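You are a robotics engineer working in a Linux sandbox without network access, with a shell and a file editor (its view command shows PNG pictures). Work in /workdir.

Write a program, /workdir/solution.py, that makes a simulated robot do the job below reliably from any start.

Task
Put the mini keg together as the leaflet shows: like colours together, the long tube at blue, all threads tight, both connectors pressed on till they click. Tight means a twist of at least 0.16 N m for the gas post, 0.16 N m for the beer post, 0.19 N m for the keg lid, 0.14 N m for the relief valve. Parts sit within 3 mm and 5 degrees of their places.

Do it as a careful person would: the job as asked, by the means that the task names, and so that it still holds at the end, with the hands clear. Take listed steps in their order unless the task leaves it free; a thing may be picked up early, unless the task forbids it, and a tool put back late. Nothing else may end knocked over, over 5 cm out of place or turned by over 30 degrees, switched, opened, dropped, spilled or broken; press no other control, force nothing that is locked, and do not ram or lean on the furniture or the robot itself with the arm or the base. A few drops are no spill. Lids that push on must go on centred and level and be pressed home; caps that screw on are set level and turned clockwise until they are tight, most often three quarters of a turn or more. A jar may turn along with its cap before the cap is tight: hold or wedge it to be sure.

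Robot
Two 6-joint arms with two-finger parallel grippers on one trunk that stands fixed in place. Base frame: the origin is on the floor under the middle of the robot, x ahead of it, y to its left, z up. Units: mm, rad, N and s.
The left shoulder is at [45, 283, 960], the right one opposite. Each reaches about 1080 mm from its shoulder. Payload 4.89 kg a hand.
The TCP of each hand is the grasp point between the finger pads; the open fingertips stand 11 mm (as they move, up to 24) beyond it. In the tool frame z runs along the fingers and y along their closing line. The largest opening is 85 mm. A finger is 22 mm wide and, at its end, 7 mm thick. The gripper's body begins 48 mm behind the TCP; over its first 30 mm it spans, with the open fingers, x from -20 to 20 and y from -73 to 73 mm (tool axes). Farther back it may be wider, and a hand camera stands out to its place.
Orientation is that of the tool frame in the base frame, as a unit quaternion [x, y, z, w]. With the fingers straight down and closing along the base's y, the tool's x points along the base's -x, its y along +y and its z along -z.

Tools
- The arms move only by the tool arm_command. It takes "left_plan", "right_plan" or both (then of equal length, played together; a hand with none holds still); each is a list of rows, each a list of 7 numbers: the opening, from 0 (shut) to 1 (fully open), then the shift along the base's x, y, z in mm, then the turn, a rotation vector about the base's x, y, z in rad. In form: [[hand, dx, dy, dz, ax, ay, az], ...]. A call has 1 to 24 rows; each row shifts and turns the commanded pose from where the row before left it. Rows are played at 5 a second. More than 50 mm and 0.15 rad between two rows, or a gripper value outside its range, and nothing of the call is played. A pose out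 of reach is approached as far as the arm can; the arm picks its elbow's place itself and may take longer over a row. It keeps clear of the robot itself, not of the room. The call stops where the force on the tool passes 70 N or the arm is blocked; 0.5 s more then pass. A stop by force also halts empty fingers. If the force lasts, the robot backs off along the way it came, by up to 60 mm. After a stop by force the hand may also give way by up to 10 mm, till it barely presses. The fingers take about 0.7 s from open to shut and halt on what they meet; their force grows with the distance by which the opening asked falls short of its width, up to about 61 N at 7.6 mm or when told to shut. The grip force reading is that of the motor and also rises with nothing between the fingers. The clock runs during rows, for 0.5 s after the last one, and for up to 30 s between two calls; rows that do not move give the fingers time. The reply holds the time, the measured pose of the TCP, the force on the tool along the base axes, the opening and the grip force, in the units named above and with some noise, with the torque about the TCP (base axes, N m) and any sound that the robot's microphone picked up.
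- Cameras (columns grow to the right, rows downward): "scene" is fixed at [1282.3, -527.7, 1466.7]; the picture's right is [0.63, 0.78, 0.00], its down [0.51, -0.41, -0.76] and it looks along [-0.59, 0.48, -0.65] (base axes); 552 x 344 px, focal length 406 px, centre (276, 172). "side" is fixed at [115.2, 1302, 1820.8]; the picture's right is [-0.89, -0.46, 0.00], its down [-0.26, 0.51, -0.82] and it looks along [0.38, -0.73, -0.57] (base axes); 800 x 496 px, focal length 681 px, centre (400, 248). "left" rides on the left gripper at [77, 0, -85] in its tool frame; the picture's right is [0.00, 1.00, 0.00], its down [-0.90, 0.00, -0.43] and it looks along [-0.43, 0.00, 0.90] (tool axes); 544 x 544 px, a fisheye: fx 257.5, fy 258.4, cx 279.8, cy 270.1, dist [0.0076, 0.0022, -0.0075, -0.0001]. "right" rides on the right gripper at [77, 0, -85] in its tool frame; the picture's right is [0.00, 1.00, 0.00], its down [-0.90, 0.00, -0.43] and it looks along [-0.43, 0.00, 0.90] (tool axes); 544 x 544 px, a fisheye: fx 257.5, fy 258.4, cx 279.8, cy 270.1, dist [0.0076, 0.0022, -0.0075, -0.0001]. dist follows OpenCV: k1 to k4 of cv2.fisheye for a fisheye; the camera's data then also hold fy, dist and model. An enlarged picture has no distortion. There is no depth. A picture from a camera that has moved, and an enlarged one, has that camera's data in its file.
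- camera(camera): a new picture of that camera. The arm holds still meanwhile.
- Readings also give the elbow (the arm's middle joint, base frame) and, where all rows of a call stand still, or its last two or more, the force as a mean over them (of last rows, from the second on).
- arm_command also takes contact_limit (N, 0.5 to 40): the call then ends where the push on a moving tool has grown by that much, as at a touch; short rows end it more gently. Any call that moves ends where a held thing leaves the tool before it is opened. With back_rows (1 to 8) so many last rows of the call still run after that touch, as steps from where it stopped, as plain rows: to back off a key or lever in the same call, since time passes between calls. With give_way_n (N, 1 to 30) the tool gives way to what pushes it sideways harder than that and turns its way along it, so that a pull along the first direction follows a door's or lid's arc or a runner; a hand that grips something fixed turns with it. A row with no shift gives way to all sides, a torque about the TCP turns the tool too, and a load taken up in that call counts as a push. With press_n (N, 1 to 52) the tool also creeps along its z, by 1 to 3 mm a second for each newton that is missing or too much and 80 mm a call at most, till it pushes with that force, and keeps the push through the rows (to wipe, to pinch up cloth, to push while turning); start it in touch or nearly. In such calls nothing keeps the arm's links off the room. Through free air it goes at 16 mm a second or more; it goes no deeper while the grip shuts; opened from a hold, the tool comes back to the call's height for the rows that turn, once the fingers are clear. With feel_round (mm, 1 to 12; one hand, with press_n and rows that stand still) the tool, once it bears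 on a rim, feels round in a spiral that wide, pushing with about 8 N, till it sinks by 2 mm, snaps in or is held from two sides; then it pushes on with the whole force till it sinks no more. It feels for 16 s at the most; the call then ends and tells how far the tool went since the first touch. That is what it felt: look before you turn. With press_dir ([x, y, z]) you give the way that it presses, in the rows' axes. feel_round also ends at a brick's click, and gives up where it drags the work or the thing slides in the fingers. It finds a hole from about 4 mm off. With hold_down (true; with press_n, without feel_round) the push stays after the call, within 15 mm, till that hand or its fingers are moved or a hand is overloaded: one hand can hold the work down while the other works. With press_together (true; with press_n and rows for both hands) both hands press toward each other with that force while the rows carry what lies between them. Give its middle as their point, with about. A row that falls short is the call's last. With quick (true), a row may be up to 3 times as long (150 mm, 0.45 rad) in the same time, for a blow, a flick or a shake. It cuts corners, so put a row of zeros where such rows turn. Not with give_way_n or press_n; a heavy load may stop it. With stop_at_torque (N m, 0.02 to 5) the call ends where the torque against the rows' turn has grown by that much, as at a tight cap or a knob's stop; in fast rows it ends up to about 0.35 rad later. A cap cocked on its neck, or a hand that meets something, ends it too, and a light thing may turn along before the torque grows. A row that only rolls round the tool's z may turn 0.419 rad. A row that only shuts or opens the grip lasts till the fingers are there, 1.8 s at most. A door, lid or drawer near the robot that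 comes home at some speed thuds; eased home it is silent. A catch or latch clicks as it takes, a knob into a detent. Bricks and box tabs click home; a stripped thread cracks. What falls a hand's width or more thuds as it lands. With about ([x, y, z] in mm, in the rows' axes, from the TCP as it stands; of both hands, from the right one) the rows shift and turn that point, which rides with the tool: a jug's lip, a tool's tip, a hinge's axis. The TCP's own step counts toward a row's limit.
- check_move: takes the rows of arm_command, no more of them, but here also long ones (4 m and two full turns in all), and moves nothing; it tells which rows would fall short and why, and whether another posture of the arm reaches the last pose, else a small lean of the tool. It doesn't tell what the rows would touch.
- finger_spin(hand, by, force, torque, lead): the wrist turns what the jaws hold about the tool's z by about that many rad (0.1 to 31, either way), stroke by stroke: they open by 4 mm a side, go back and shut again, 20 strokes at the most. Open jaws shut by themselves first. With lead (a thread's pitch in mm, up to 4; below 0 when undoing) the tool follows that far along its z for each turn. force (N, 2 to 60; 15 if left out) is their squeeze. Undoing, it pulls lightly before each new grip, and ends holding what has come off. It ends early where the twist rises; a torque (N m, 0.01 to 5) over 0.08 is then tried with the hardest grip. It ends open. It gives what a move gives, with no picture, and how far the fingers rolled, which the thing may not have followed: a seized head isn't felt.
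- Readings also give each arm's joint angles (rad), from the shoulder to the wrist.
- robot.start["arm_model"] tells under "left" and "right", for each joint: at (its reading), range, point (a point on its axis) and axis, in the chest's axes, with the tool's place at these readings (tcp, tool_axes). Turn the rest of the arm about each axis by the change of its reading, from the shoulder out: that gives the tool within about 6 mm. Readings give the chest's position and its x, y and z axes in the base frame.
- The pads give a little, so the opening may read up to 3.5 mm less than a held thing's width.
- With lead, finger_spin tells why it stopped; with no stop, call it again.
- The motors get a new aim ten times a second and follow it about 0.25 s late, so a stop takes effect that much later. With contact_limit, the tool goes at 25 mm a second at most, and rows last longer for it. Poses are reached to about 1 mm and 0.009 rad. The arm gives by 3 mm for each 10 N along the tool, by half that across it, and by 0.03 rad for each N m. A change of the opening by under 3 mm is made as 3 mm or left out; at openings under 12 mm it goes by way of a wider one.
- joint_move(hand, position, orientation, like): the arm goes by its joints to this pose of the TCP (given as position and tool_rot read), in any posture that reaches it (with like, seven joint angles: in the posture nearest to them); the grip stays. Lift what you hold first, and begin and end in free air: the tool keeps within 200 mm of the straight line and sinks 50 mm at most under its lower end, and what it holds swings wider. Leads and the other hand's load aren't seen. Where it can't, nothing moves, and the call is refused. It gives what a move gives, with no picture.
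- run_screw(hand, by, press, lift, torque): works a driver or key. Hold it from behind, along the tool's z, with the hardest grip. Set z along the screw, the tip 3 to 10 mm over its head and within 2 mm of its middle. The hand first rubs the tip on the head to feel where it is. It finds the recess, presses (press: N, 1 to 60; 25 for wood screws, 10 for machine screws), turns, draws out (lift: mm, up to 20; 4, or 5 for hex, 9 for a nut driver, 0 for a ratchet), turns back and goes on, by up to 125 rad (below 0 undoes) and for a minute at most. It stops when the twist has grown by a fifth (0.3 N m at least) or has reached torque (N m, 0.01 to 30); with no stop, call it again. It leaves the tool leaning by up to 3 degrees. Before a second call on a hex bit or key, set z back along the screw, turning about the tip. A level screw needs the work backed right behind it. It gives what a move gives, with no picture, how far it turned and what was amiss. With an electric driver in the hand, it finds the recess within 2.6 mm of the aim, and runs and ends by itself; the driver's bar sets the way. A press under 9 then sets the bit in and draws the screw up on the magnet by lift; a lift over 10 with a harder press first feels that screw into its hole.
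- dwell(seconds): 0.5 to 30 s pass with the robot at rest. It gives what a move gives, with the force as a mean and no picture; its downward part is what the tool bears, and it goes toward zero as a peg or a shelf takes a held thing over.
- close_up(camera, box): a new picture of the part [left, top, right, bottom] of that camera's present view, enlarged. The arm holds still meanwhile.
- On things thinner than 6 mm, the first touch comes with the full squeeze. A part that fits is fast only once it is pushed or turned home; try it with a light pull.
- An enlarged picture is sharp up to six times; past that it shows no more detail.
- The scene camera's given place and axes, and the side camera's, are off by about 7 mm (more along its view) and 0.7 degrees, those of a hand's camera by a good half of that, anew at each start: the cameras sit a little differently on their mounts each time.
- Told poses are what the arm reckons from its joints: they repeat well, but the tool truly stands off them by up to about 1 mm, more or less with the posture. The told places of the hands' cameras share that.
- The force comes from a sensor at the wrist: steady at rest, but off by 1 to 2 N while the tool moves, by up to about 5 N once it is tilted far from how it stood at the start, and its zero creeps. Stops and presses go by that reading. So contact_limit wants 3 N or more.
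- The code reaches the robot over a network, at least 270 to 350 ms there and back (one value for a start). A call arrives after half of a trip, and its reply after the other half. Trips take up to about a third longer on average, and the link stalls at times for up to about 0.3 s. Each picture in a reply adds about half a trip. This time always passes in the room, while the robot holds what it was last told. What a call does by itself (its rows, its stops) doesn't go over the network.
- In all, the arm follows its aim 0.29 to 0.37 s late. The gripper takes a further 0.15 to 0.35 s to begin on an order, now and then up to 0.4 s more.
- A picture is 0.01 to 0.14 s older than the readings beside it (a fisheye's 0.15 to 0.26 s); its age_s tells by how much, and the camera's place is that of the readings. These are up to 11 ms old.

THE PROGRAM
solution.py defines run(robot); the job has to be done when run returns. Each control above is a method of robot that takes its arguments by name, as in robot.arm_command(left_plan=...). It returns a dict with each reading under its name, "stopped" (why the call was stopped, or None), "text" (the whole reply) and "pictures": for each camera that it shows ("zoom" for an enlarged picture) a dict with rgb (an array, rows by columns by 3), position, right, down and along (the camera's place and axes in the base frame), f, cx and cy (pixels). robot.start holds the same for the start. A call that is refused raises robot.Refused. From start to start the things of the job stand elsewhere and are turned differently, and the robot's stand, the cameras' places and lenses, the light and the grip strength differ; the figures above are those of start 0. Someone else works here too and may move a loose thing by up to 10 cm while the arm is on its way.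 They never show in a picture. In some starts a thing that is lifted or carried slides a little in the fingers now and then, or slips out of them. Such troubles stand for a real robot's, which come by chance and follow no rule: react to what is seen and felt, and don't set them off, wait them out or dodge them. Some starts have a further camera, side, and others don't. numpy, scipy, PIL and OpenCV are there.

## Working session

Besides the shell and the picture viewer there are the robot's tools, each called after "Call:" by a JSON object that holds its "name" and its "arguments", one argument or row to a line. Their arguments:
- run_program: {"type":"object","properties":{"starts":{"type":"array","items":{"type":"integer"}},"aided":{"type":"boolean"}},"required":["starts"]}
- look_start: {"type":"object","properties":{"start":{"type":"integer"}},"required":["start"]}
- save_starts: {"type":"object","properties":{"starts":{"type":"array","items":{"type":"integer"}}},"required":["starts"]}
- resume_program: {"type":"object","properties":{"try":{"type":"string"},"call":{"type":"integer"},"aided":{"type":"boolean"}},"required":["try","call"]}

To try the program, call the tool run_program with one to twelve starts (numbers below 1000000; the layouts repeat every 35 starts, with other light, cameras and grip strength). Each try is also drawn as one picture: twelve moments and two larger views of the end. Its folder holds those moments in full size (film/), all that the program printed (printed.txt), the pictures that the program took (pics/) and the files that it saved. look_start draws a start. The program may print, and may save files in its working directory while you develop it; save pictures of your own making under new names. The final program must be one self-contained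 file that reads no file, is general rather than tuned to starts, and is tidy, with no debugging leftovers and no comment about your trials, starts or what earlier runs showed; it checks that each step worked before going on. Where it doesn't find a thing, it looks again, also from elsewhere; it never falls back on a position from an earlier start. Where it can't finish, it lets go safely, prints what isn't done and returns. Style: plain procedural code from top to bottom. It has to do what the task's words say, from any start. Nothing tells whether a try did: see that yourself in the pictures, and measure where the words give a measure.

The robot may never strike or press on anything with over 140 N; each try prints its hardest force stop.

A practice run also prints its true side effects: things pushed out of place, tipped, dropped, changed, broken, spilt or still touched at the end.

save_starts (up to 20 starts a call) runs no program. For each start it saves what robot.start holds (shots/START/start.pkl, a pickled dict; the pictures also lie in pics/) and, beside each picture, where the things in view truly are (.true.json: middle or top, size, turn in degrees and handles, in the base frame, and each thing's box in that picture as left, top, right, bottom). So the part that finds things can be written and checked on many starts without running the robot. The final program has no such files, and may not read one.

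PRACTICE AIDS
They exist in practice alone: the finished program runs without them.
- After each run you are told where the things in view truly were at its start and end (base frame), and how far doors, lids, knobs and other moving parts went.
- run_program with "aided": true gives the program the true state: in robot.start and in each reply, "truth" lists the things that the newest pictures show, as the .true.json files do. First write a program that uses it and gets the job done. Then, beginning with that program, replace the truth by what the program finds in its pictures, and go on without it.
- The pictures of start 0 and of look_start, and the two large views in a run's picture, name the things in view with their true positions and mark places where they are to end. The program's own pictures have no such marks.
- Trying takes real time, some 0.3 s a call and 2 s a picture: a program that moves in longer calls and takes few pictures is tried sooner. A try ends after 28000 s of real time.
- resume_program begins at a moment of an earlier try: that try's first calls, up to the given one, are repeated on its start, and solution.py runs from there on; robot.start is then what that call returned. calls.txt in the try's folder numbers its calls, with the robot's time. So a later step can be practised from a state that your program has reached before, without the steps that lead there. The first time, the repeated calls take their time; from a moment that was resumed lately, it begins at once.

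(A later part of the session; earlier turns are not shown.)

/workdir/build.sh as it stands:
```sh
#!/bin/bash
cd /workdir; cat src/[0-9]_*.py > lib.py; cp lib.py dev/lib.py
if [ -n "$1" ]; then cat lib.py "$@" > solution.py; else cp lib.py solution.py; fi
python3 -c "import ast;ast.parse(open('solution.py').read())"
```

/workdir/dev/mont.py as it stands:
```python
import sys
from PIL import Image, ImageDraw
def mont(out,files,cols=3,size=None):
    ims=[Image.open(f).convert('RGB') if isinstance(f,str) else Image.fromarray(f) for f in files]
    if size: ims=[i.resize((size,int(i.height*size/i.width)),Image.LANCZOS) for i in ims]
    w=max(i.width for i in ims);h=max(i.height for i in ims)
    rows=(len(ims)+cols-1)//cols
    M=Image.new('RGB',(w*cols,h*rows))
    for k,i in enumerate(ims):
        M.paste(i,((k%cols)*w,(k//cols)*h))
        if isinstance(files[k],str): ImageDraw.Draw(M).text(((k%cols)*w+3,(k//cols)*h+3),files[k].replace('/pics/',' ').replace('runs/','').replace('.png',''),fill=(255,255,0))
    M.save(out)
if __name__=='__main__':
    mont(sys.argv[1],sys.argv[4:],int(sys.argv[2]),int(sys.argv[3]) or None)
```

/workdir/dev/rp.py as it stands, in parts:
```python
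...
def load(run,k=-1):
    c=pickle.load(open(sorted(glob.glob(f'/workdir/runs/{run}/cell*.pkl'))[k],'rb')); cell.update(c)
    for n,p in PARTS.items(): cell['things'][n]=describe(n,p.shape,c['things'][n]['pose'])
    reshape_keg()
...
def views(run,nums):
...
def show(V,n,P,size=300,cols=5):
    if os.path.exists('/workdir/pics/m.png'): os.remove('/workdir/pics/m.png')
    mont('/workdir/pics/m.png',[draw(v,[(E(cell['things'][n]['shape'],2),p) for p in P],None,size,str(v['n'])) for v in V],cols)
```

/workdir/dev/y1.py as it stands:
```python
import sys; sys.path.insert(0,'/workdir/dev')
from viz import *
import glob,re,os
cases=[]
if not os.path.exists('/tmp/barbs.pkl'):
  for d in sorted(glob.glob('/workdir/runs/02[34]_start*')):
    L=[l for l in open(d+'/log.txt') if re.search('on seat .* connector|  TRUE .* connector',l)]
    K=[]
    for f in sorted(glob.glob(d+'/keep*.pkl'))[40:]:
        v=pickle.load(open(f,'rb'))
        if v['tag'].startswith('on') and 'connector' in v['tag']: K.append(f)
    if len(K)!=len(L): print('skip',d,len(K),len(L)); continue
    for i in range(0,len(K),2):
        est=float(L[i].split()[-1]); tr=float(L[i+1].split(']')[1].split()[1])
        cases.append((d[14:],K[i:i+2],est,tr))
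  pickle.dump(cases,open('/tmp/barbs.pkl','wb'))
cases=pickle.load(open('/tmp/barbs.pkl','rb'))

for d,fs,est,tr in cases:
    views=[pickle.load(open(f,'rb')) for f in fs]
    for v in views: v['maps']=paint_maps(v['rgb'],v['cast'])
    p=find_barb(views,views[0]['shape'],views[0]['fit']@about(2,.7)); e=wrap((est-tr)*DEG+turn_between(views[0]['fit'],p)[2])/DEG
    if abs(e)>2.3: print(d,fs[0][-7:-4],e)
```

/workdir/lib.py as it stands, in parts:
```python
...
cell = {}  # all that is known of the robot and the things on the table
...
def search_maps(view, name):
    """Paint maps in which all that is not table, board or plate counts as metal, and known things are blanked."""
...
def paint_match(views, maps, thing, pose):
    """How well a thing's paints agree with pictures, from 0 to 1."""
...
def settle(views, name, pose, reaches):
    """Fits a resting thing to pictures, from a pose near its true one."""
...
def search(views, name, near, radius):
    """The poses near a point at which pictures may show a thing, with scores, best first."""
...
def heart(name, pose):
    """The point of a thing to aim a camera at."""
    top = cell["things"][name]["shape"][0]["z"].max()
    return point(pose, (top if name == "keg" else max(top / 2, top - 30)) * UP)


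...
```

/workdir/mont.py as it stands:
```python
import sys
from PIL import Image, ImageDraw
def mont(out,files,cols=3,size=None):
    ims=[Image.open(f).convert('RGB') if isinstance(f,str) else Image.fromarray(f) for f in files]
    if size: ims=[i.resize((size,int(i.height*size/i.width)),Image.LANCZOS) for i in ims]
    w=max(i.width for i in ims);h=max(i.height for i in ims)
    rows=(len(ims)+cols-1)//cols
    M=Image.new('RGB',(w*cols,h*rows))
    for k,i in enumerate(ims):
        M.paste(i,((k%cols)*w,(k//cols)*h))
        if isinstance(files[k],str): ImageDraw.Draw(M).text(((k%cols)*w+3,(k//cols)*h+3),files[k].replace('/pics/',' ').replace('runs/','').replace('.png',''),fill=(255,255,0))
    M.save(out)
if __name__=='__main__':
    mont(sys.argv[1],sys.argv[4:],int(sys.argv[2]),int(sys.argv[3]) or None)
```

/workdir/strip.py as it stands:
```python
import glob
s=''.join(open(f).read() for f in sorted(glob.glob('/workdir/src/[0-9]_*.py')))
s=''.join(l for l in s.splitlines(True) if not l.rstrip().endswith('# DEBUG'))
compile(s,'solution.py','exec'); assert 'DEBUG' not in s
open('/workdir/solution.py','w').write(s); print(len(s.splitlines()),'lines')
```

View /workdir/pics/m.png

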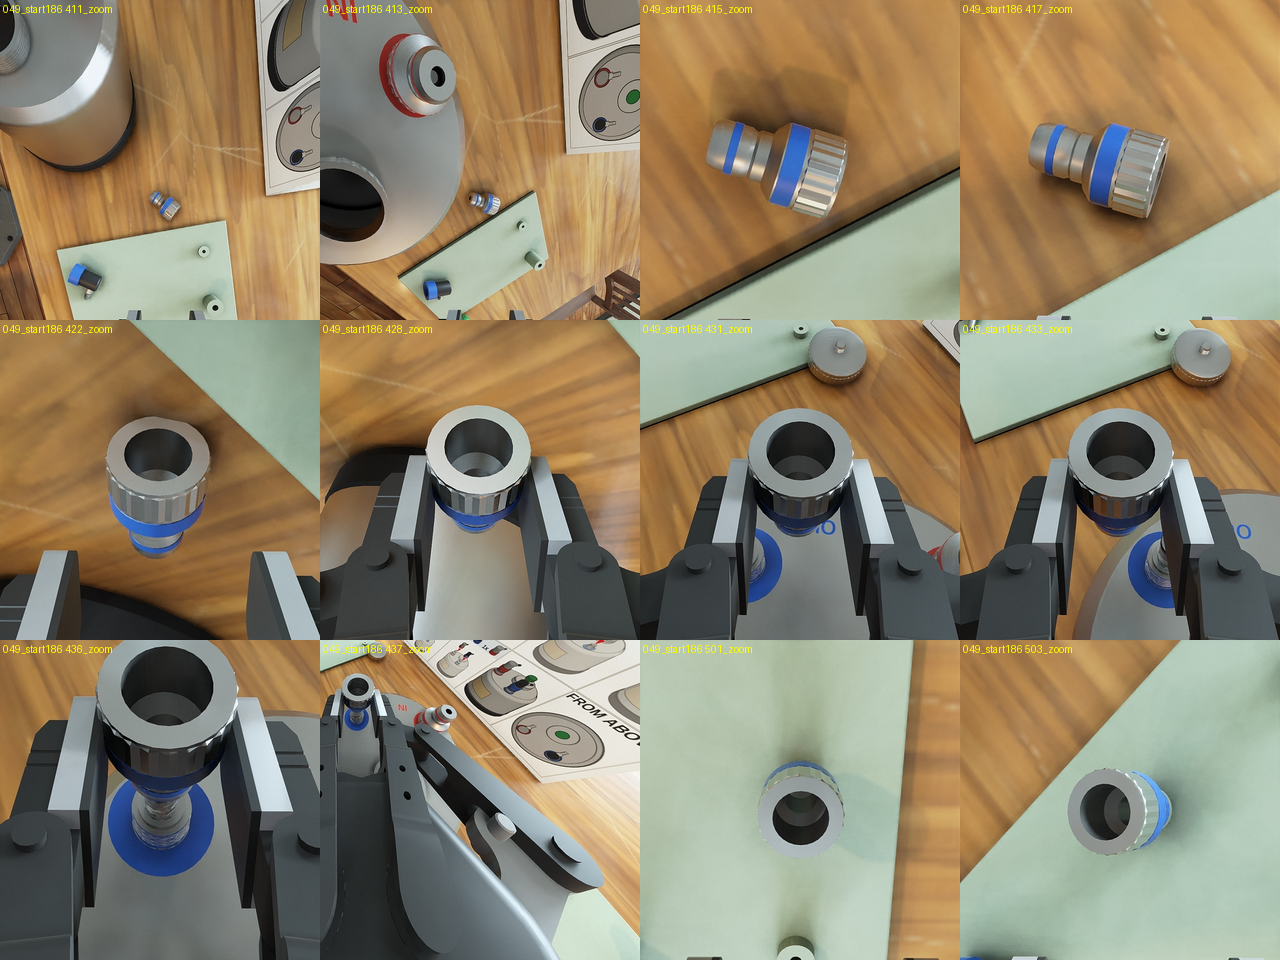

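```bash
cd /workdir; ls runs/*start151/ runs/*start116/ 2>/dev/null | head -40; cat dev/x1.py; cat dev/viz.py | head -40; cat src/2_fit.py
```

```text
runs/037_start116/:
calls.log
calls.txt
cell0082.pkl
cell0130.pkl
cell0164.pkl
cell0215.pkl
cell0267.pkl
film.png
keep001.pkl
keep002.pkl
keep003.pkl
keep004.pkl
keep005.pkl
keep006.pkl
keep007.pkl
keep008.pkl
keep009.pkl
keep010.pkl
keep011.pkl
keep012.pkl
keep013.pkl
keep014.pkl
keep015.pkl
keep016.pkl
keep017.pkl
keep018.pkl
keep019.pkl
keep020.pkl
keep021.pkl
keep022.pkl
keep023.pkl
keep024.pkl
keep025.pkl
keep026.pkl
keep027.pkl
keep028.pkl
keep029.pkl
keep030.pkl
keep031.pkl
from rp import *
import rp
run='046_start174'
load('047_start174')
c=pickle.load(open(sorted(glob.glob('/workdir/runs/047_start174/cell*.pkl'))[-1],'rb'))
for n in PARTS: cell['things'][n]['last seen']=c['things'][n]['last seen']
rp.index=lambda run:{n:('right',85,0) for n in range(999)}
n='long tube'; th=cell['things'][n]; P=th['pose']
for nums in((53,55),(145,147)):
    V=views(run,nums); th['pose']=P
    f=search(V,n,heart(n,P),78); maps=[search_maps(v,n) for v in V]
    print(nums,[(round(s,3),heart(n,p).round()) for s,p in f[:3]],settle(V,n,f[0][1],(1.5,.7))[1],'true pose: paint',paint_match(V,maps,th,P),'edge',settle(V,n,P,(4,2))[1])
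    im=np.hstack([np.hstack([cv2.resize(v['rgb'][...,::-1],(380,380)),cv2.resize(cv2.cvtColor((m[METAL]*255).astype(np.uint8),cv2.COLOR_GRAY2BGR),(380,380))]) for v,m in zip(V,maps)])
    cv2.imwrite('/workdir/pics/x%d.png'%nums[0],im)
import sys; sys.path.insert(0,'/workdir/dev')
from lib import *
import lib,pickle,time
from mont import mont
np.set_printoptions(precision=2,suppress=True,linewidth=200)
def draw(view,items,crop=None,size=300,text=''):
    im=view['rgb'].astype(np.uint8)
    uvs=[project(view,carry(p,e(view,point(inverse(p),view['pose'][:3,3]))[0])) for e,p in items]
    if crop is None: lo=np.zeros(2); s=size/max(im.shape[:2])
    else:
        uv=uvs[0]; c=(uv.max(0)+uv.min(0))/2; h=(uv.max(0)-uv.min(0)).max()/2*crop; lo=c-h; s=size/(2*h)
    im=cv2.warpAffine(im,np.array([[s,0,-lo[0]*s],[0,s,-lo[1]*s]]),(size,size),flags=cv2.INTER_CUBIC)
    for uv in uvs:
        for u in (uv-lo)*s:
            if abs(u).max()<1e4: cv2.circle(im,(int(u[0]*16),int(u[1]*16)),10,(0,255,255),-1,cv2.LINE_AA,4)
    cv2.putText(im,text,(2,12),0,.42,(255,255,255),1,cv2.LINE_AA)
    return im
def E(shape,sp=1.): return lambda v,eye: outline(shape,eye,sp)


# ---------------------------------------------------------------- pictures

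def camera_pose(picture):
    pose = frame(picture["position"])
    pose[:3, :3] = np.stack([picture["right"], picture["down"], picture["along"]], axis=1)
    return pose


def hues(rgb):
    """Warmth (red over green) and yellowness (green over blue), which shade hardly changes."""
    return -np.diff(np.log(rgb.astype(np.float32) + 12), axis=-1)


def paint_maps(rgb, cast):
    """How much each pixel looks like each paint, from 0 to 255."""
    smooth = cv2.GaussianBlur(rgb.astype(np.float32), (0, 0), 0.8)
    warm, yellow = np.moveaxis(hues(smooth) - np.float32(cast), -1, 0)
    light = smooth.max(axis=2)
    maps = np.zeros((METAL + 1,) + light.shape, np.float32)
    maps[RED] = ramp(warm - yellow, 0.3, 0.6) * ramp(warm, 0.45, 0.7)
    maps[BLUE] = ramp(-warm - yellow, 0.3, 0.6)
    maps[GREEN] = ramp(-warm, 0.2, 0.4) * ramp(yellow, 0.1, 0.3)
    maps[DARK] = ramp(light / np.percentile(light[::4, ::4], 70), 0.5, 0.3)
    maps[MINT] = ramp(warm, 0.08, 0.02) * ramp(warm, -0.3, -0.2) * ramp(yellow - warm, 0.11, 0.18)
    maps[METAL] = ramp(abs(warm + yellow), 0.62, 0.38) * (1 - maps[MINT]) * (1 - maps[GREEN])
    return (255 * maps).astype(np.uint8)


def make_view(picture, pose, cast=(0, 0)):
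    rgb = np.ascontiguousarray(picture["rgb"], np.uint8)
    return {"rgb": rgb, "maps": paint_maps(rgb, cast), "cast": cast, "pose": pose, "dist": picture.get("dist"),
            "focal": np.array([picture["f"], picture.get("fy", picture["f"])]),
            "centre": np.array([picture["cx"], picture["cy"]]) - 0.5, "free": np.ones(rgb.shape[:2], np.uint8)}


def project(view, points):
    local = (points - view["pose"][:3, 3]) @ view["pose"][:3, :3]
    if view["dist"] is None:
        flat = local[..., :2] / np.maximum(local[..., 2:], 1.0)
    else:
        angle = np.arctan2(length(local[..., :2]), local[..., 2])[..., None]
        flat = unit(local[..., :2]) * angle * np.polyval([*view["dist"][::-1], 1], np.minimum(angle, 1.3) ** 2)
    return flat * view["focal"] + view["centre"]


def pixels_per_mm(view, place):
    return view["focal"][0] / length(place - view["pose"][:3, 3])


def blot(image, view, centres, radii, value):
    """Paints balls into an image as a camera without distortion sees them."""
    depths = (centres - view["pose"][:3, 3]) @ view["pose"][:3, 2]
    discs = np.column_stack([project(view, centres), radii * view["focal"][0] / np.maximum(depths, 1)])
    for column, row, radius in np.rint(discs[(depths > 20) & (abs(discs).max(axis=1) < 2000)]).astype(int).tolist():
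        cv2.circle(image, (column, row), radius, value, -1)


def sample(image, pixels):
    """An image's values at a 2D array of pixels; zero outside it."""
    return cv2.remap(image, pixels.astype(np.float32), None, cv2.INTER_LINEAR)


def sample_blurred(image, pixels, blur):
    """Like sample, from a softened image."""
    size = np.array(image.shape[1::-1])
    low = np.clip(pixels.min(axis=(0, 1)) - 3 * blur - 1, 0, size - 2).astype(int)
    high = np.clip(pixels.max(axis=(0, 1)) + 3 * blur + 2, low + 2, size).astype(int)
    patch = image[low[1]:high[1], low[0]:high[0]].astype(np.float32)
    return cv2.remap(cv2.GaussianBlur(patch, (0, 0), blur), (pixels - low).astype(np.float32), None,
                     cv2.INTER_LINEAR, borderMode=cv2.BORDER_REPLICATE)


# ---------------------------------------------------------------- fitting shapes to pictures

def find_edges(view, edges, pose, reach, nudge):
    """Looks across each expected edge for the real one: points, normals, misses in mm, strengths."""
    points, tangents, across, paints = edges(view, point(inverse(pose), view["pose"][:3, 3]))
    if not len(points):
        return points, points[:, :2], points[:, 0], points[:, 0]
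    points = carry(pose, points)
    pixels = project(view, points)
    tangent = unit(project(view, points + 0.1 * tangents @ pose[:3, :3].T) - pixels)
    normal = tangent[:, ::-1] * [1, -1]
    normal *= np.where(dot(project(view, points + 0.1 * across @ pose[:3, :3].T) - pixels, normal) < 0, -1, 1)[:, None]
    scale = pixels_per_mm(view, points.mean(axis=0))
    step = max(reach * scale / 10, 0.5)
    steps = np.arange(-12, 13) * step
    lines = (pixels + nudge * scale)[:, None] + steps[:, None] * normal[:, None]
    colours = sample_blurred(view["rgb"], lines, 0.8 * max(step, 1))
    change = length(colours[:, 3:-1] - colours[:, 1:-3]) / (colours[:, 2:-2].mean(axis=2) + 60) / min(step, 1)
    maps = np.stack([sample(layer, lines) for layer in view["maps"]]) / np.float32(255)
    each = np.arange(len(points))
    gate = np.zeros_like(change)
    known = (paints < METAL) & (paints[:, :1] != paints[:, 1:])
    for side, sign in ((0, 1), (1, -1)):
        layer = np.pad(maps[np.minimum(paints[:, side], METAL), each], ((0, 0), (1, 1)), mode="edge")
        gate = np.maximum(gate, known[:, side, None] * ramp(sign * (layer[:, :-6] - layer[:, 6:]), -0.05, 0.4))
    gate[~known.any(axis=1)] = 0.6
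    peaks = (change[:, 1:-1] >= change[:, :-2]) & (change[:, 1:-1] >= change[:, 2:])
    free = sample(view["free"], lines)
    strength = (gate * change / (change + 0.12))[:, 1:-1] * peaks * free[:, 3:-3]
    best = np.argmax(strength * np.exp(-0.5 * (np.arange(-9, 10) / 7) ** 2), axis=1)
    before, top, after = (change[each, best + k] for k in range(3))
    finer = np.clip(0.5 * (after - before) / np.maximum(2 * top - before - after, 1e-6), -0.5, 0.5)
    seen = free[:, 12] > 0
    return points[seen], normal[seen], ((best - 9 + finer) * step / scale)[seen], strength[each, best][seen]


def edge_scores(views, edges, poses, reach, damping):
    """For each pose, the share of its edges that the pictures show right there; with damping, few edges count less."""
    scores = np.zeros(len(poses))
    for view, (index, pose) in itertools.product(views, enumerate(poses)):
        _, _, miss, strength = find_edges(view, edges, pose, reach, 0)
        scores[index] += np.sum(strength * np.exp(-4.1 * (miss / reach) ** 2)) / (len(miss) + damping)
    return scores / len(views)


def fit(views, edges, pose, middle, spread, reaches):
    """Moves a pose till its edges lie on those of the pictures; gives it, and how well they do (0 to 1).

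    spread tells how far the pose may be off: shifts of its point `middle` and turns, in its own axes.
    Each picture may be nudged a little, as the told places of the cameras are not exact.
    """
    start = pose
    nudges = np.zeros((len(views), 2))
    doubts = [max(0.1, 0.004 * (length(view["pose"][:3, 3] - point(pose, middle)) - 190)) for view in views]
    stiffness = 1 / np.square(np.concatenate([spread, np.repeat(doubts, 2) if len(views) > 1 else (1e-3, 1e-3)]))
    for reach in np.repeat(reaches, 2):
        pivot = point(pose, middle)
        slopes, misses, weights, matches = [], [], [], []
        for number, view in enumerate(views):
            points, normal, miss, strength = find_edges(view, edges, pose, reach, nudges[number])
            if len(points) < 10:
                continue
            axes = pose[:3, :3].T[:, None]
            motions = np.concatenate([axes + 0 * points, np.cross(axes, points - pivot)])
            scale = pixels_per_mm(view, points.mean(axis=0))
            slope = np.zeros((len(points), len(stiffness)))
            slope[:, :6] = dot(project(view, points + 1e-3 * motions) - project(view, points), normal).T * 1e3 / scale
            slope[:, 6 + 2 * number:8 + 2 * number] = normal
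            slopes.append(slope)
            misses.append(miss)
            weights.append(strength ** 2 * 4000 / max(len(points), 60))
            matches.append(strength * np.exp(-0.5 * (miss / max(0.25, 0.8 / scale)) ** 2))
        if not slopes:
            return start, 0.0
        slope, miss, weight = np.concatenate(slopes), np.concatenate(misses), np.concatenate(weights)
        gone = np.concatenate([(pivot - point(start, middle)) @ pose[:3, :3], turn_between(start, pose) @ pose[:3, :3],
                               nudges.ravel()])
        change = np.zeros(len(stiffness))
        for width in (1, 0.6, 0.4, 0.3, 0.3):
            trust = weight / (1 + ((miss - slope @ change) / (width * reach)) ** 2) ** 2
            change = np.linalg.solve((slope.T * trust) @ slope + np.diag(stiffness),
                                     slope.T @ (trust * miss) - stiffness * gone)
        pose = pose @ frame(middle + change[:3], change[3:6]) @ frame(-middle)
        nudges += change[6:].reshape(-1, 2)
    return pose, float(np.mean(np.concatenate(matches)))
```

```bash
cd /workdir && ./build.sh && ls runs/043_start151/cell* && cat > dev/y1.py <<'EOF'
from rp import *
import rp
run='049_start186'
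load('043_start151',0)
print([b[:3,3] for b in cell['boards']])
for n in cell['things']: print(n, None if cell['things'][n]['pose'] is None else cell['things'][n]['pose'][:3,3])
rp.index=lambda run:{n:('right',85,0) for n in range(999)}
cell['things']['keg']['pose'][:2,3]=(771,-52)
n='beer post'; th=cell['things'][n]
V=views(run,(411,413))
for v in V: print(v['pose'][:3,3],v['pose'][:3,2])
W=views(run,(415,417))
# where the close views cross
a,b=[v['pose'] for v in W]
near=np.array([840,-190,753.])
for VV,rad in((V,200),(W,65)):
    if VV is W: th['pose']=f[0][1]; near=heart(n,f[0][1])
    else: th['pose']=None
    f=search(VV,n,near,rad); maps=[search_maps(v,n) for v in VV]
    for s,p in f[:3]: print(round(s,3),heart(n,p),p[:3,2],settle(VV,n,p,(1.5,.7))[1],paint_match(VV,maps,th,p))
    print()
show(V+W,n,[f[0][1]],400,4)
EOF
export OMP_NUM_THREADS=1 OPENBLAS_NUM_THREADS=1; cd dev && python3 y1.py; cd ..; python3 strip.py
```

```text
runs/043_start151/cell0088.pkl
runs/043_start151/cell0154.pkl
runs/043_start151/cell0187.pkl
runs/043_start151/cell0258.pkl
[array([ 831.31, -317.99,  749.  ]), array([813.52, 282.83, 749.  ])]
short tube [935.43 318.74 749.  ]
long tube [ 921.58 -360.18  749.02]
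gas poppet [930.19 282.88 753.7 ]
beer poppet [ 753.27 -237.98  744.75]
gas post [834.87 275.41 762.79]
beer post [ 885.08 -213.16  753.84]
lid [918.07 197.55 747.12]
valve [ 736.19 -409.62  740.02]
gas connector [709.74 387.6  755.12]
beer connector [ 724.13 -276.75  765.51]
keg [852.1  -35.2  739.76]
[ 866.25 -258.21 1095.06] [-0.03 -0.17 -0.99]
[ 807.02  -31.73 1049.22] [ 0.02 -0.73 -0.68]
0.326 [ 883.89 -201.01  757.62] [-0.68  0.74 -0.02] 0.4166061332607753 0.8773427414650649
0.016 [ 874.5  -189.58  749.28] [ 0.65 -0.57 -0.5 ] 0.10997997296185136 0.3112514731782842

0.276 [ 883.21 -203.74  752.74] [-0.68  0.73  0.03] 0.32010852503270615 0.9155188447443935
0.018 [ 874.19 -194.58  755.45] [ 0.69 -0.63 -0.35] 0.06832215964844193 0.4393086904649741

2374 lines
```

View /workdir/pics/m.png

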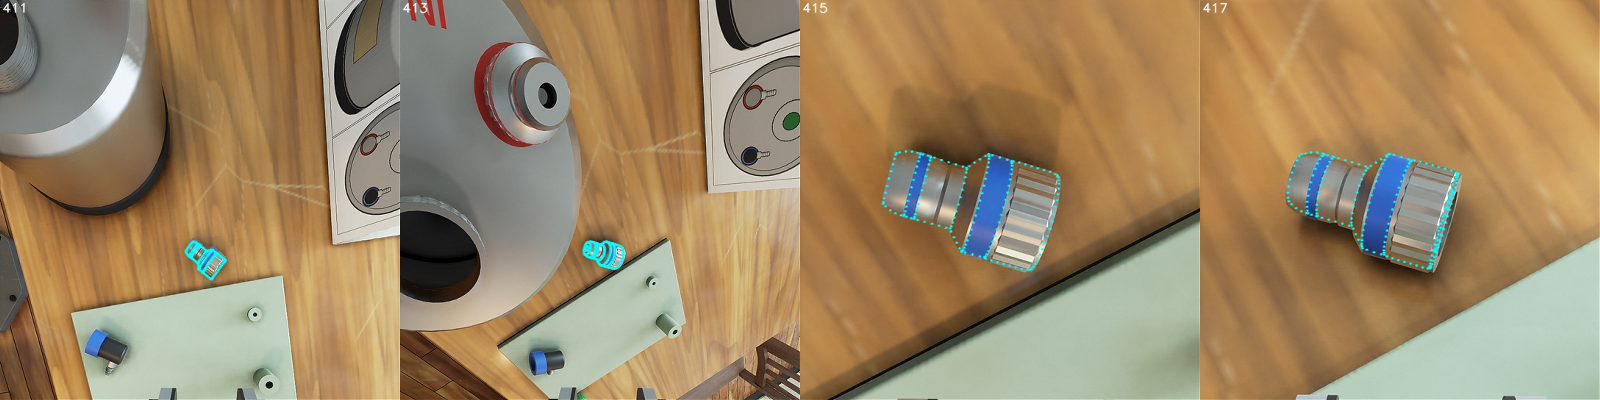

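```bash
cd /workdir && P=runs/049_start186/pics; python3 mont.py pics/m2.png 4 320 $P/386_zoom.png $P/389_zoom.png $P/396_zoom.png $P/398_zoom.png $P/402_zoom.png $P/404_zoom.png $P/407_zoom.png $P/409_zoom.png; python3 - <<'EOF'
import json,numpy as np
np.set_printoptions(precision=2,suppress=True)
for n in (407,409,411,413,415,417,422,428,431,433,436):
    j=json.load(open(f'/workdir/runs/049_start186/pics/{n:03d}_zoom.json'))
    print(n,np.array(j['position']),np.array(j['along']),np.array(j['right']),round(j['f']))
EOF
```

```text
407 [ 826.3 -269.8  939.5] [ 0.32  0.29 -0.9 ] [0.41 0.81 0.41] 1021
409 [ 882.4 -139.3  945.7] [-0.07 -0.42 -0.9 ] [ 0.98 -0.17  0.  ] 1013
411 [ 860.5 -259.4 1090.5] [-0.03 -0.17 -0.98] [ 0.98 -0.17  0.  ] 376
413 [ 801.8  -34.1 1044.5] [ 0.02 -0.73 -0.68] [ 0.84 -0.36  0.41] 376
415 [ 913.3 -157.2  944.1] [-0.21 -0.37 -0.9 ] [ 0.87 -0.5   0.  ] 1009
417 [ 836.2 -289.3  932.6] [ 0.17  0.29 -0.94] [ 0.87 -0.5   0.  ] 1011
422 [ 950.1 -322.4  845.7] [-0.44  0.69 -0.57] [-0.71 -0.66 -0.26] 983
428 [ 943.1 -299.1  858.4] [-0.44  0.69 -0.57] [-0.71 -0.66 -0.26] 726
431 [ 746.4  -59.3 1074.8] [ 0.26  0.53 -0.81] [ 0.9  -0.44 -0.  ] 728
433 [ 707.2  -38.5 1075. ] [ 0.26  0.53 -0.81] [ 0.9  -0.44 -0.01] 728
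436 [ 727.5  -46.2 1062.2] [ 0.25  0.51 -0.82] [ 0.9  -0.44 -0.  ] 980
```

View /workdir/pics/m2.png

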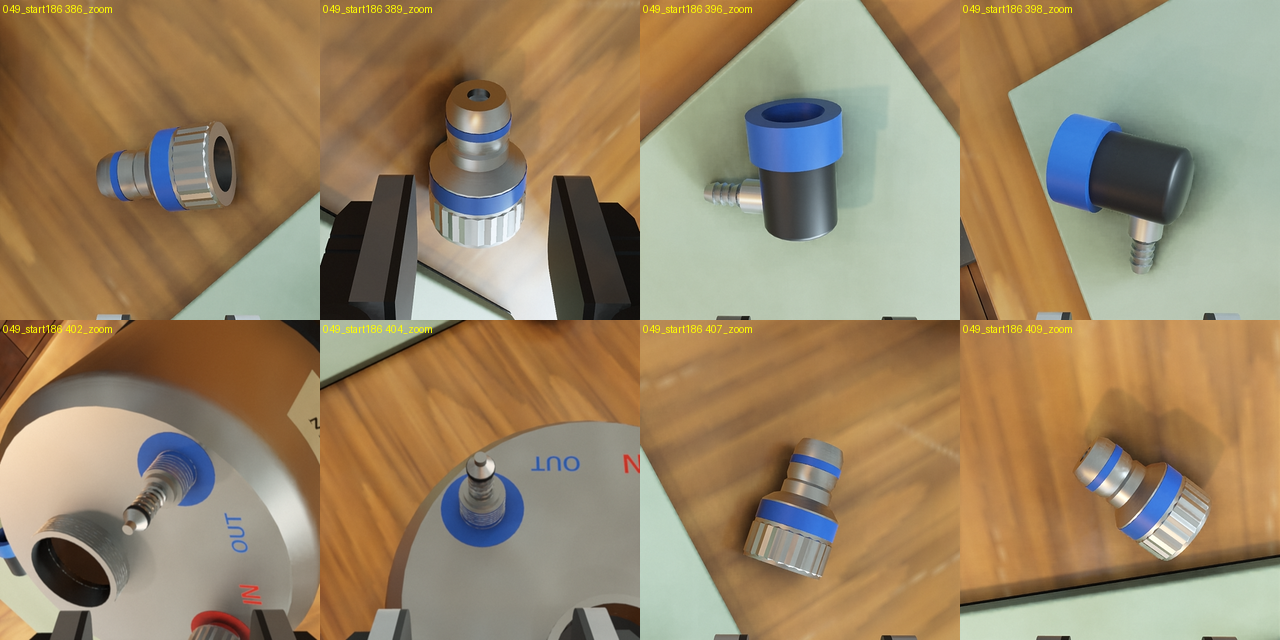

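```bash
cd /workdir && cat > dev/y2.py <<'EOF'
from rp import *
import rp
run='049_start186'
load('043_start151',0)
rp.index=lambda run:{n:('right',85,0) for n in range(999)}
cell['things']['keg']['pose'][:2,3]=(771,-52)
n='beer post'; th=cell['things'][n]
P=th['pose']
for nums in ((384,386),(407,409),(415,417)):
    V=views(run,nums); th['pose']=P
    f=search(V,n,heart(n,P),65); print(nums,[(round(s,3),heart(n,p).round(1),p[:3,2]) for s,p in f[:1]])
    if nums[0]==384: P=f[0][1]
th['not at']=[heart(n,P)]
print('ban')
for nums,rad in (((407,409),65),((411,413),200),((415,417),65)):
    V=views(run,nums); th['pose']=P
    f=search(V,n,heart(n,P),rad); 
    print(nums,[(round(s,3),heart(n,p).round(1),p[:3,2],round(settle(V,n,p,(1.5,.7))[1],2)) for s,p in f[:2]])
    if nums[0]==411: P=f[0][1]
EOF
export OMP_NUM_THREADS=1 OPENBLAS_NUM_THREADS=1; cd dev && python3 y2.py; cd ..; sed -n 335,378p runs/049_start186/calls.txt | awk '{printf "%s:%s:%s ", $1,$2,$4} END {print ""}'
```

```text
(384, 386) [(np.float64(0.179), array([ 878.9, -206.4,  754.4]), array([-0.8 ,  0.6 , -0.01]))]
(407, 409) [(np.float64(0.172), array([ 883.8, -200.2,  755.9]), array([-0.68,  0.73, -0.02]))]
(415, 417) [(np.float64(0.275), array([ 883.2, -203.7,  752.7]), array([-0.68,  0.73,  0.03]))]
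ban
(407, 409) [(np.float64(0.172), array([ 883.8, -200.2,  755.9]), array([-0.68,  0.73, -0.02]), 0.29), (np.float64(0.025), array([ 869.5, -191.1,  763.1]), array([0., 0., 1.]), 0.08)]
(411, 413) [(np.float64(0.326), array([ 883.9, -201. ,  757.6]), array([-0.68,  0.74, -0.02]), 0.42), (np.float64(0.016), array([ 874.5, -189.6,  749.3]), array([ 0.65, -0.57, -0.5 ]), 0.11)]
(415, 417) [(np.float64(0.171), array([ 890.4, -211.9,  752.6]), array([ 0.67, -0.74, -0.01]), 0.22), (np.float64(0.023), array([ 873.2, -199.2,  748. ]), array([ 0.73, -0.63, -0.26]), 0.09)]
335:752.9:arm_command 336:753.3:close_up 337:758.1:arm_command 338:758.4:close_up 339:763.4:arm_command 340:767.6:arm_command 341:767.9:close_up 342:771.0:arm_command 343:772.4:arm_command 344:774.6:arm_command 345:776.5:arm_command 346:778.1:arm_command 347:780.3:arm_command 348:780.7:close_up 349:784.5:arm_command 350:784.8:close_up 351:790.6:arm_command 352:794.2:arm_command 353:794.5:close_up 354:798.9:arm_command 355:799.1:close_up 356:804.6:arm_command 357:808.4:arm_command 358:808.8:close_up 359:812.5:arm_command 360:812.9:close_up 361:816.7:arm_command 362:817.0:close_up 363:819.8:arm_command 364:820.1:close_up 365:823.6:arm_command 366:824.0:close_up 367:826.7:arm_command 368:827.0:close_up 369:832.3:arm_command 370:838.1:arm_command 371:841.0:arm_command 372:841.3:close_up 373:844.1:arm_command 374:845.5:arm_command 375:846.8:arm_command 376:849.6:arm_command 377:852.2:arm_command 378:852.5:close_up 
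```

```bash
cd /workdir && cat src/3_robot.py
```

```text
# ---------------------------------------------------------------- the arms

HANDS = ("left", "right")
OTHER = {"left": "right", "right": "left"}
SIDE = {"left": 1, "right": -1}
WRIST_OFFSET, WRIST_LINK, HAND_LENGTH = 134.0, 100.0, 242.0
WIDEST = 85.0
DOWNWARD = about(1, np.pi)
CAMERA_MOUNT = frame((77, 0, -85), (0, -np.arcsin(0.43), 0)) @ about(2, np.pi / 2)

cell = {}  # all that is known of the robot and the things on the table


class GivingUp(Exception):
    """The job cannot be finished; the message tells why."""


def shoulder(hand):
    return np.add(cell["reading"]["chest position"], (60, 420 * SIDE[hand], 0))


def posture(hand, poses):
    """For tool poses: the angles pan, pitch, sway and roll, the arm's stretch, and the wrist's joints."""
    along = poses[..., :3, 2]
    centre = poses[..., :3, 3] - HAND_LENGTH * along
    way = centre - shoulder(hand)
    pan = np.arctan2(way[..., 1], way[..., 0]) + SIDE[hand] * np.arcsin(np.minimum(WRIST_OFFSET / length(way[..., :2]), 1))
    out, left = revolve(pan, 1, 0), revolve(pan + np.pi / 2, 1, 0)
    link = unit(np.cross(along, left))
    angles = np.stack([pan, -np.arctan2(link[..., 2], dot(link, out)), np.arcsin(np.clip(dot(along, left), -1, 1)),
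                       np.arctan2(dot(link, poses[..., :3, 1]), -dot(link, poses[..., :3, 0]))], axis=-1)
    bend = centre - WRIST_LINK * link
    forearm_end = bend + SIDE[hand] * WRIST_OFFSET * left
    return angles, length(forearm_end - shoulder(hand)), np.stack([centre, bend, forearm_end], axis=-2)


def strain(hand, poses):
    """How near poses are to the arm's limits: 0 when easy, 1 or more when out of reach."""
    angles, stretch, _ = posture(hand, poses)
    pan, pitch, sway, roll = np.moveaxis(angles, -1, 0)
    return np.max([0 * pan, (stretch - 760) / 50, (380 - stretch) / 100, (pitch - 0.7) / 0.4, (-pitch - 1.2) / 0.4,
                   (abs(sway) - 0.8) / 0.35, (abs(roll) - 2.5) / 0.35, (abs(pan) - 1.7) / 0.3], axis=0)


def fingertip(opening):
    """How far the fingertips stand beyond the TCP."""
    return np.sqrt(55.1 ** 2 - (opening / 2 - 6.6) ** 2) - 30.3


def hand_balls(opening):
    """Balls that fill the hand, in the tool frame: rows of x, y, z and radius."""
    half, tip = opening / 2, fingertip(opening)
    finger = np.concatenate([grid((-7.7, -2.6, 2.6, 7.7), [half + 3.3], tip - np.linspace(3.3, 34, 6), [3.3]),
                             grid((-10.9, 10.9), (half, half + 6.6), [tip], [0]),
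                             grid((-3, 3), [half + 7], tip - np.array([17, 23]), [5]),
                             grid((-2, 2), [half + 8], tip - np.array([30, 37]), [7]),
                             grid((-12, 0, 12), [half + 7], tip - np.array([50, 62]), [9]),
                             grid((-3, 3), [half + 17], [tip - 55], [9]),
                             grid((-3, 3), [half / 2 + 26], [tip - 82], [19]),
                             [(0, 18, -70, 24)]]
                            + [np.linspace((x, half + 27, tip - 57, 11), (x, half / 8 + 57, tip - 98, 11), 5)
                               for x in (-12, 0, 12)])
    body = [(0, 0, -85, 43), (0, 0, -115, 48), (0, 0, -160, 50), (0, 0, -200, 50), (80, 0, -92, 30), (50, 0, -115, 32)]
    return np.concatenate([finger, finger * [1, -1, 1, 1], body])


# ---------------------------------------------------------------- keeping clear

TABLE = 740.0
BOARD_SIZE = np.array([260.0, 160.0, 9.0])


def depth_in(oblong, size, points):
    """How far inside an oblong's rim points are, seen from above; below zero outside it."""
    local = (points - oblong[:3, 3]) @ oblong[:3, :2]
    return np.min(size[:2] / 2 - abs(local), axis=-1)


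def ground(points, radius=0.0):
    """The height of the table or board under points."""
    raised = np.zeros(np.shape(points)[:-1], bool)
    for board in cell["boards"]:
        raised = raised | (depth_in(board, BOARD_SIZE, points) > -radius)
    return TABLE + BOARD_SIZE[2] * raised


def support(points, radius=0.0):
    """The height of what a part would rest on: the ground or the keg's plate."""
    over_keg = length((points - cell["things"]["keg"]["pose"][:3, 3])[..., :2]) < PLATE_RADIUS
    return np.where(over_keg, TABLE + PLATE, ground(points, radius))


def known_clouds(without):
    """Points on all that stands on the table, but for some things. A missing part counts where it was last seen."""
    clouds = list(cell["fixtures"])
    for name, thing in cell["things"].items():
        pose = thing["last seen"] if thing["pose"] is None else thing["pose"]
        if pose is not None and name not in (*without, *cell["fitted"], cell["held"]):
            clouds.append(carry(pose, thing["cloud"]))
    return clouds


def obstacles(hand, without=()):
    """A search tree of points on everything that a hand has to keep off."""
    idle = tool_pose(OTHER[hand])
    column = revolve(circle(16)[:, None], 120, np.arange(-30, 330, 40)).reshape(-1, 3)
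    clouds = [column + idle[:3, 3], column + posture(OTHER[hand], idle)[2][1] - 60 * UP]
    return cKDTree(np.concatenate(clouds + known_clouds(without)), balanced_tree=False)


def clearance(hand, poses, opening, tree, floor=True):
    """For each tool pose, the gap left by hand, wrist and load; at most 40 mm."""
    balls = hand_balls(opening)
    if cell["held"]:
        thing = cell["things"][cell["held"]]
        load = carry(thing["grip"], thing["cloud"][::6])
        balls = np.concatenate([balls, np.column_stack([load, np.zeros(len(load))])])
    return ball_clearance(hand, poses, balls, tree, floor)


def ball_clearance(hand, poses, balls, tree, floor):
    centres = np.concatenate([carry(poses, balls[:, :3]), posture(hand, poses)[2]], axis=-2)
    radii = np.concatenate([balls[:, 3], (72, 72, 72)])
    gaps = np.full(centres.shape[:-1], 40.0)
    for group in (radii < 10, radii >= 10):
        gaps[..., group] = tree.query(centres[..., group, :], distance_upper_bound=radii[group].max() + 40)[0] - radii[group]
    above = centres[..., 2] - radii - ground(centres, radii)
    return np.minimum(np.minimum(gaps, np.where(floor | (radii >= 10), above, 40)).min(axis=-1), 40)


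# ---------------------------------------------------------------- moving

def tool_pose(hand):
    reading = cell["reading"]
    return frame(reading[hand + "_position"], Rotation.from_quat(reading[hand + "_tool_rot"]).as_rotvec())


def heard(sound):
    return any(line.startswith("heard") and sound in line for line in cell["reading"]["text"].splitlines())


def jaw_gap(hand):
    return cell["reading"][hand + "_gripper_width"]


def between(hand, start, goal, shift=40.0, turn=0.14):
    """Poses from one to another, in a straight line, with the wrist's joints turning evenly."""
    angles = posture(hand, np.stack([start, goal]))[0]
    count = int(max(length(goal[:3, 3] - start[:3, 3]) / shift, length(turn_between(start, goal)) / turn)) + 1
    while True:
        steps = np.linspace(angles[0], angles[1], count + 1)
        poses = frame(np.linspace(start[:3, 3], goal[:3, 3], count + 1),
                      Rotation.from_euler("ZYX", steps[:, :3]).as_rotvec()) @ DOWNWARD @ about(2, steps[:, 3])
        if length(turn_between(poses[:-1], poses[1:])).max() <= turn:
            return poses
        count += 1


def play(hand, steps, **options):
    """Plays rows of shifts and turns; tells why they were stopped, or None."""
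    rows = [[cell["opening"][hand] / WIDEST] + [float(value) for value in step] for step in steps]
    for first in range(0, len(rows), 24):
        cell["reading"] = cell["robot"].arm_command(**{hand + "_plan": rows[first:first + 24]}, **options)
        if cell["reading"]["stopped"]:
            cell["aim"][hand] = tool_pose(hand)
            break
    return cell["reading"]["stopped"]


def move(hand, *goals, speed=40.0, rest=0, **options):
    """Moves through poses by `speed` mm a row, then stands for `rest` rows.

    The arm turns in steps of about a degree, so turns count from the last aim, not from the reading.
    """
    here, steps = tool_pose(hand), []
    if length(turn_between(here, cell["aim"][hand])) < 0.03:
        here[:3, :3] = cell["aim"][hand][:3, :3]
    for start, goal in zip((here,) + goals, goals):
        poses = between(hand, start, goal, speed)
        steps += [np.zeros(6)] * bool(steps)
        steps += list(np.column_stack([np.diff(poses[:, :3, 3], axis=0), turn_between(poses[:-1], poses[1:])]))
    cell["aim"][hand] = goals[-1]
    return play(hand, steps + [np.zeros(6)] * rest, **options)


def nudge(hand, shift, speed=15.0, rest=0, **options):
    """Shifts the tool without turning it."""
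    count = int(length(shift) / speed) + 1
    return play(hand, [np.append(shift / count, np.zeros(3))] * count + [np.zeros(6)] * rest, **options)


def steer(hand, spot, target):
    """Shifts the tool till a spot that rides with it is as near a target as the arm's steps allow; gives the miss."""
    for tolerance in (0.4, 0.55, 0.7, 0.8, np.inf):
        miss = target - point(tool_pose(hand), spot)
        if length(miss[:2]) < tolerance and abs(miss[2]) < tolerance + 0.15:
            break
        if nudge(hand, miss, speed=5, rest=1, contact_limit=10):
            break
    return length(miss)


def set_jaws(hand, opening):
    cell["opening"][hand] = float(np.clip(opening, 0, WIDEST))
    play(hand, np.zeros((3, 6)))


def high_ways(hand, start, goal):
    """Corner poses of ways that rise, cross and sink again, the lowest first."""
    heights = np.arange(min(start[2, 3], goal[2, 3]) + 40, TABLE + 480, 25 if cell["held"] else 50)
    detours = sorted(itertools.product(heights, (0, 60, 150)), key=lambda way: way[0] + 2 * way[1] * bool(cell["held"]))
    return [[shifted(end, max(height - end[2, 3], 0) * UP + pull * unit((shoulder(hand) - end[:3, 3]) * (1, 1, 0)))
             for end in (start, goal) if pull or height > end[2, 3]] + [goal] for height, pull in detours]


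def low_ways(hand, low, high, opening, tree):
    """Poses, ends included, of ways that cross low over the table, climb beside the keg and pass over its top.

    Those come first that keep the load lowest, and farthest from the table's edge before the robot.
    """
    keg, load = cell["things"]["keg"], cell["things"][cell["held"]]
    headroom = carry(high @ load["grip"], load["cloud"])[:, 2].min() - TABLE - keg["cloud"][:, 2].max()
    over = shifted(high, max(25 - headroom, 5) * UP)
    straight = between(hand, low, high)
    straight = straight[np.linspace(0, len(straight) - 1, 5).astype(int)]
    ring = carry(keg["pose"], revolve(*grid(circle(16), (130, 155, 190, 240, 300)).T, 0))
    ways = [straight]
    for spot, turn, rise in itertools.product(ring, straight[[0, 2, 3, 4]], (10, 35, 60, 90)):
        foot, head = turn.copy(), over.copy()
        foot[:3, 3], head[:2, 3] = (*spot[:2], low[2, 3] + rise), spot[:2]
        ways.append([low, foot, head, over, high])
    ways = np.array(ways)
    places = np.linspace(ways[:, :-1, :3, 3], ways[:, 1:, :3, 3], 5)
    x, _, z = np.moveaxis(carry(inverse(work_frame()), places), -1, 0)
    rows = np.maximum(length(places[-1] - places[0]) / 32, length(np.diff(posture(hand, ways)[0], axis=1)) / 0.14)
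    prices = dot(rows, np.mean(z ** 2 * np.exp(-x / 100), axis=0))
    past_keg = length((places[2:, :, 0] - keg["pose"][:3, 3])[..., :2]).min(axis=0) > 120
    usable = past_keg & (strain(hand, ways[:, 1:3]).max(axis=1) < 1)
    for way in ways[usable][prices[usable].argsort()]:
        if clearance(hand, shifted(way[1:3], np.outer((-20, 0), UP)), opening, tree).min() > 22:
            yield way


def route(hand, goal):
    """Corner poses of a free way to a goal, or None. A narrow way is taken only where there is no roomy one."""
    start, tree = tool_pose(hand), obstacles(hand)
    opening = max(jaw_gap(hand), cell["opening"][hand])
    margins = clearance(hand, np.stack([start, goal]), opening, tree) - 2
    if margins[1] < -1.7:
        return None
    climb, preferred = goal[2, 3] - start[2, 3], ()
    if cell["held"] and abs(climb) > 70:
        order = 1 if climb > 0 else -1
        ways = low_ways(hand, *(start, goal)[::order], opening, tree)
        preferred = ((22, list(way[::order][1:])) for way in itertools.islice(ways, 100))
    for room, corners in itertools.chain(preferred, itertools.product((22, 9), [[goal]] + high_ways(hand, start, goal))):
        poses = np.concatenate([between(hand, a, b, 15, 0.12) for a, b in zip([start] + corners, corners)])
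        if strain(hand, poses).max() > max(1.05, strain(hand, start) + 0.01):
            continue
        gone = np.cumsum(np.append(0, length(np.diff(point(poses, (80, 0, 0)), axis=0))))
        needed = np.minimum(np.minimum(margins[0] + room * gone / 150, margins[1] + room * (gone[-1] - gone) / 150), room)
        if np.all(clearance(hand, poses, opening, tree) >= needed):
            return corners
    return None


def park(hand):
    home = frame(shoulder(hand) + (380, 20 * SIDE[hand], 150)) @ DOWNWARD
    if length(tool_pose(hand)[:3, 3] - home[:3, 3]) > 10:
        move(hand, *(route(hand, home) or [shifted(tool_pose(hand), 100 * UP), home]))


def travel(hand, goal, rest=0):
    """Takes the hand round all obstacles to a pose; tells whether it got there."""
    park(OTHER[hand])
    corners = route(hand, goal)
    if corners is None:
        return False
    stopped = move(hand, *corners, speed=32 if cell["held"] else 48, rest=rest)
    if stopped and "force" in stopped:
        print("  KNOCK", tool_pose(hand)[:3, 3])  # DEBUG
        nudge(hand, 80 * UP, speed=5, contact_limit=20)
        cell["knocks"] += 1
        if cell["knocks"] > 2:
            raise GivingUp("the hands keep striking something unseen")
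    reached = tool_pose(hand)
    return length(reached[:3, 3] - goal[:3, 3]) < 5 and length(turn_between(reached, goal)) < 0.03


# ---------------------------------------------------------------- looking

def mask_fingers(view, tool):
    """Marks what the fingers hide of a picture, leaving the slit between them free."""
    half = view["opening"] / 2
    balls = hand_balls(view["opening"])
    balls = balls[(balls[:, 2] > -80) & (balls[:, 3] > 4)]
    slim = balls[:, 3] < 10
    balls[slim, 1] = np.copysign(np.maximum(abs(balls[slim, 1]), half + balls[slim, 3] + 1), balls[slim, 1])
    blot(view["free"], view, carry(tool, balls[:, :3]), balls[:, 3] + 0.5, 0)
    pad = grid((-11.3, 11.3), (-0.4, 7.1), (0.4, -38)) + (0, half, fingertip(view["opening"]))
    for corners in (pad, pad * (1, -1, 1)):
        cv2.fillConvexPoly(view["free"], cv2.convexHull(np.rint(project(view, carry(tool, corners))).astype(np.int32)), 0)


def snapshot(hand, target, radius):
    """An enlarged picture, by a hand's camera, of what lies within a radius of a point."""
    tool, lens = tool_pose(hand), cell["lens"][hand]
    lens["pose"] = tool @ cell["mount"][hand]
    size = np.array(lens["rgb"].shape[1::-1])
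    half = np.clip(radius * pixels_per_mm(lens, target), size[0] / 12, size[0] / 3)
    middle = np.clip(project(lens, target), half, size - half)
    box = [int(value) for value in (*(middle - half), *(middle + half))]
    picture = cell["robot"].close_up(camera=hand, box=box)["pictures"]["zoom"]
    aim = inverse(tool @ CAMERA_MOUNT) @ camera_pose(picture)
    aim[:3, 3] = 0
    view = make_view(picture, lens["pose"] @ aim, cell["cast"][hand])
    view.update(hand=hand, tool=tool, opening=jaw_gap(hand))
    mask_fingers(view, tool)
    view["beside fingers"] = view["free"].copy()
    if cell["held"]:
        thing = cell["things"][cell["held"]]
        blot(view["free"], view, carry(tool @ thing["grip"], thing["cloud"]), 1.5, 0)
    return view


def pad_edges(view, eye):
    """The straight edges of the finger pads, in the tool frame, in the form that outline gives."""
    half, tip = view["opening"] / 2, fingertip(view["opening"])
    ends = np.array([[(-10.9, 0, -5), (-10.9, 0, -36)], [(-6, 0, 0), (6, 0, 0)], [(10.9, 6.6, -5), (10.9, 6.6, -36)],
                     [(10.9, 1.4, -5), (10.9, 1.4, -36)], [(10.05, 1, -2.3), (10.05, 5.6, -2.3)],
                     [(10.9, 2.5, -37.3), (10.9, 6, -37.3)], [(-10.9, 0.5, -37.3), (-10.9, 3, -37.3)]]) + (0, half, tip)
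    return straight_edges(np.concatenate([ends, ends * (1, -1, 1)]), eye, 10, (PLAIN, PLAIN))


def find_pads(views):
    """The tool's pose as pictures of its fingers show it, and how well it fits."""
    middle, spread = np.array([0, 0, 5.0]), np.array([8, 8, 8, 0.008, 0.008, 0.008])
    round_about = grid((-6, 0, 6), (-6, 0, 6), (-7, 0, 7)) @ CAMERA_MOUNT[:3, :3].T
    along_fingers = np.outer(np.arange(-12, 13, 3), UP)
    best = views[0]["tool"], 0
    for shifts in (round_about, along_fingers):
        rough = [fit(views, pad_edges, guess, middle, spread, (4, 2, 1))[0] for guess in best[0] @ frame(shifts)]
        best = max((fit(views, pad_edges, pose, middle, 3 * spread, (1, 0.7, 0.7)) for pose in rough),
                   key=lambda found: found[1])
    return best


def calibrate(hand):
    """Finds how the camera truly sits on its hand, from pictures of the fingers; if unsure, again elsewhere."""
    park(hand)
    for enough in (0.33, 0.3, 0.27, 0.2):
        views = []
        for opening in (17, WIDEST):
            set_jaws(hand, opening)
            play(hand, np.zeros((2, 6)))
            views.append(snapshot(hand, point(tool_pose(hand), (0, 0, 0)), 55))
        for view in views:
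            view["pose"] = views[0]["tool"] @ inverse(view["tool"]) @ view["pose"]
            view["free"][:] = 1
        seen, match = find_pads(views)
        print("  calibrated", hand, round(match, 2))  # DEBUG
        if match > enough:
            cell["mount"][hand] = inverse(seen) @ views[0]["tool"] @ cell["mount"][hand]
            return
        nudge(hand, np.array([45.0, 0, 15]))
    raise GivingUp(f"the {hand} hand's camera does not show its fingers")


def viewpoints(hand, target, distance, wish):
    """Tool poses from which the hand's camera sees a point, best first; wish prices the ways of looking."""
    turns = grid(circle(18), np.array([-15, 0, 15, 30, 45]) * DEG, np.array([-25, 0, 25]) * DEG)
    poses = about(2, turns[:, 0]) @ about(1, turns[:, 1]) @ about(0, turns[:, 2]) @ DOWNWARD
    sight = point(about(1, -(18 if distance < 250 else 5) * DEG), UP)
    poses = frame(target) @ poses @ frame(-cell["mount"][hand][:3, 3] - distance * sight)
    fingertips = carry(poses, grid([0], (-WIDEST / 2, WIDEST / 2), [fingertip(0)]))
    poses = poses[(strain(hand, poses) < 0.95) & (fingertips[..., 2].min(axis=1) > TABLE + 55)]
    ways = poses[:, :3, :3] @ sight
    swing = abs(posture(hand, poses)[0] - posture(hand, tool_pose(hand))[0])[:, 1:].sum(axis=1)
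    order = np.argsort(wish(ways) + 0.08 * swing + 0.2 * strain(hand, poses))
    tree = obstacles(hand)
    for pose, way in zip(poses[order], ways[order]):
        line_of_sight = target - np.outer(np.arange(50, distance, 10), way)
        if clearance(hand, pose, WIDEST, tree) > 20 and tree.query(line_of_sight)[0].min() > 18:
            yield pose


def look(hand, target, distance, radius, others=(), slant=20 * DEG):
    """Pictures a point from above, at a slant and from another side than the other views; None if it can't."""
    def wish(ways):
        price = abs(np.arccos(-ways[:, 2]) - slant)
        for view in others:
            price += 2 * np.maximum(2 * slant - length(ways - unit(target - view["pose"][:3, 3])), 0)
        return price

    for pose in itertools.islice(viewpoints(hand, target, distance, wish), 4):
        if travel(hand, pose, rest=2):
            return snapshot(hand, target, radius)
    return None


def nearest_hand(place):
    return min(HANDS, key=lambda hand: length(place - shoulder(hand)))


def describe(name, shape, pose=None):
    cloud = np.concatenate([skin([body], 5 if body["r"].max() > 50 else 2)[0] for body in shape])
    return {"kind": name.split()[-1], "shape": shape, "cloud": cloud, "marks": paint_marks(shape),
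            "clarity": FAINT.get(name, 1), "pose": pose, "last seen": pose, "askew": False,
            "failed": [], "not at": [], "put at": []}


def set_up(robot):
    things = {name: describe(name, part.shape) for name, part in PARTS.items()}
    things["keg"] = describe("keg", keg_shape())
    cell.update(robot=robot, reading=robot.start, boards=[], fixtures=[], things=things, fitted={}, held=None,
                knocks=0, keg_doubts=0, opening={hand: WIDEST for hand in HANDS},
                mount={hand: CAMERA_MOUNT for hand in HANDS}, cast={hand: np.zeros(2) for hand in HANDS},
                lens={hand: make_view(robot.start["pictures"][hand], None) for hand in HANDS})
    cell["aim"] = {hand: tool_pose(hand) for hand in HANDS}
```

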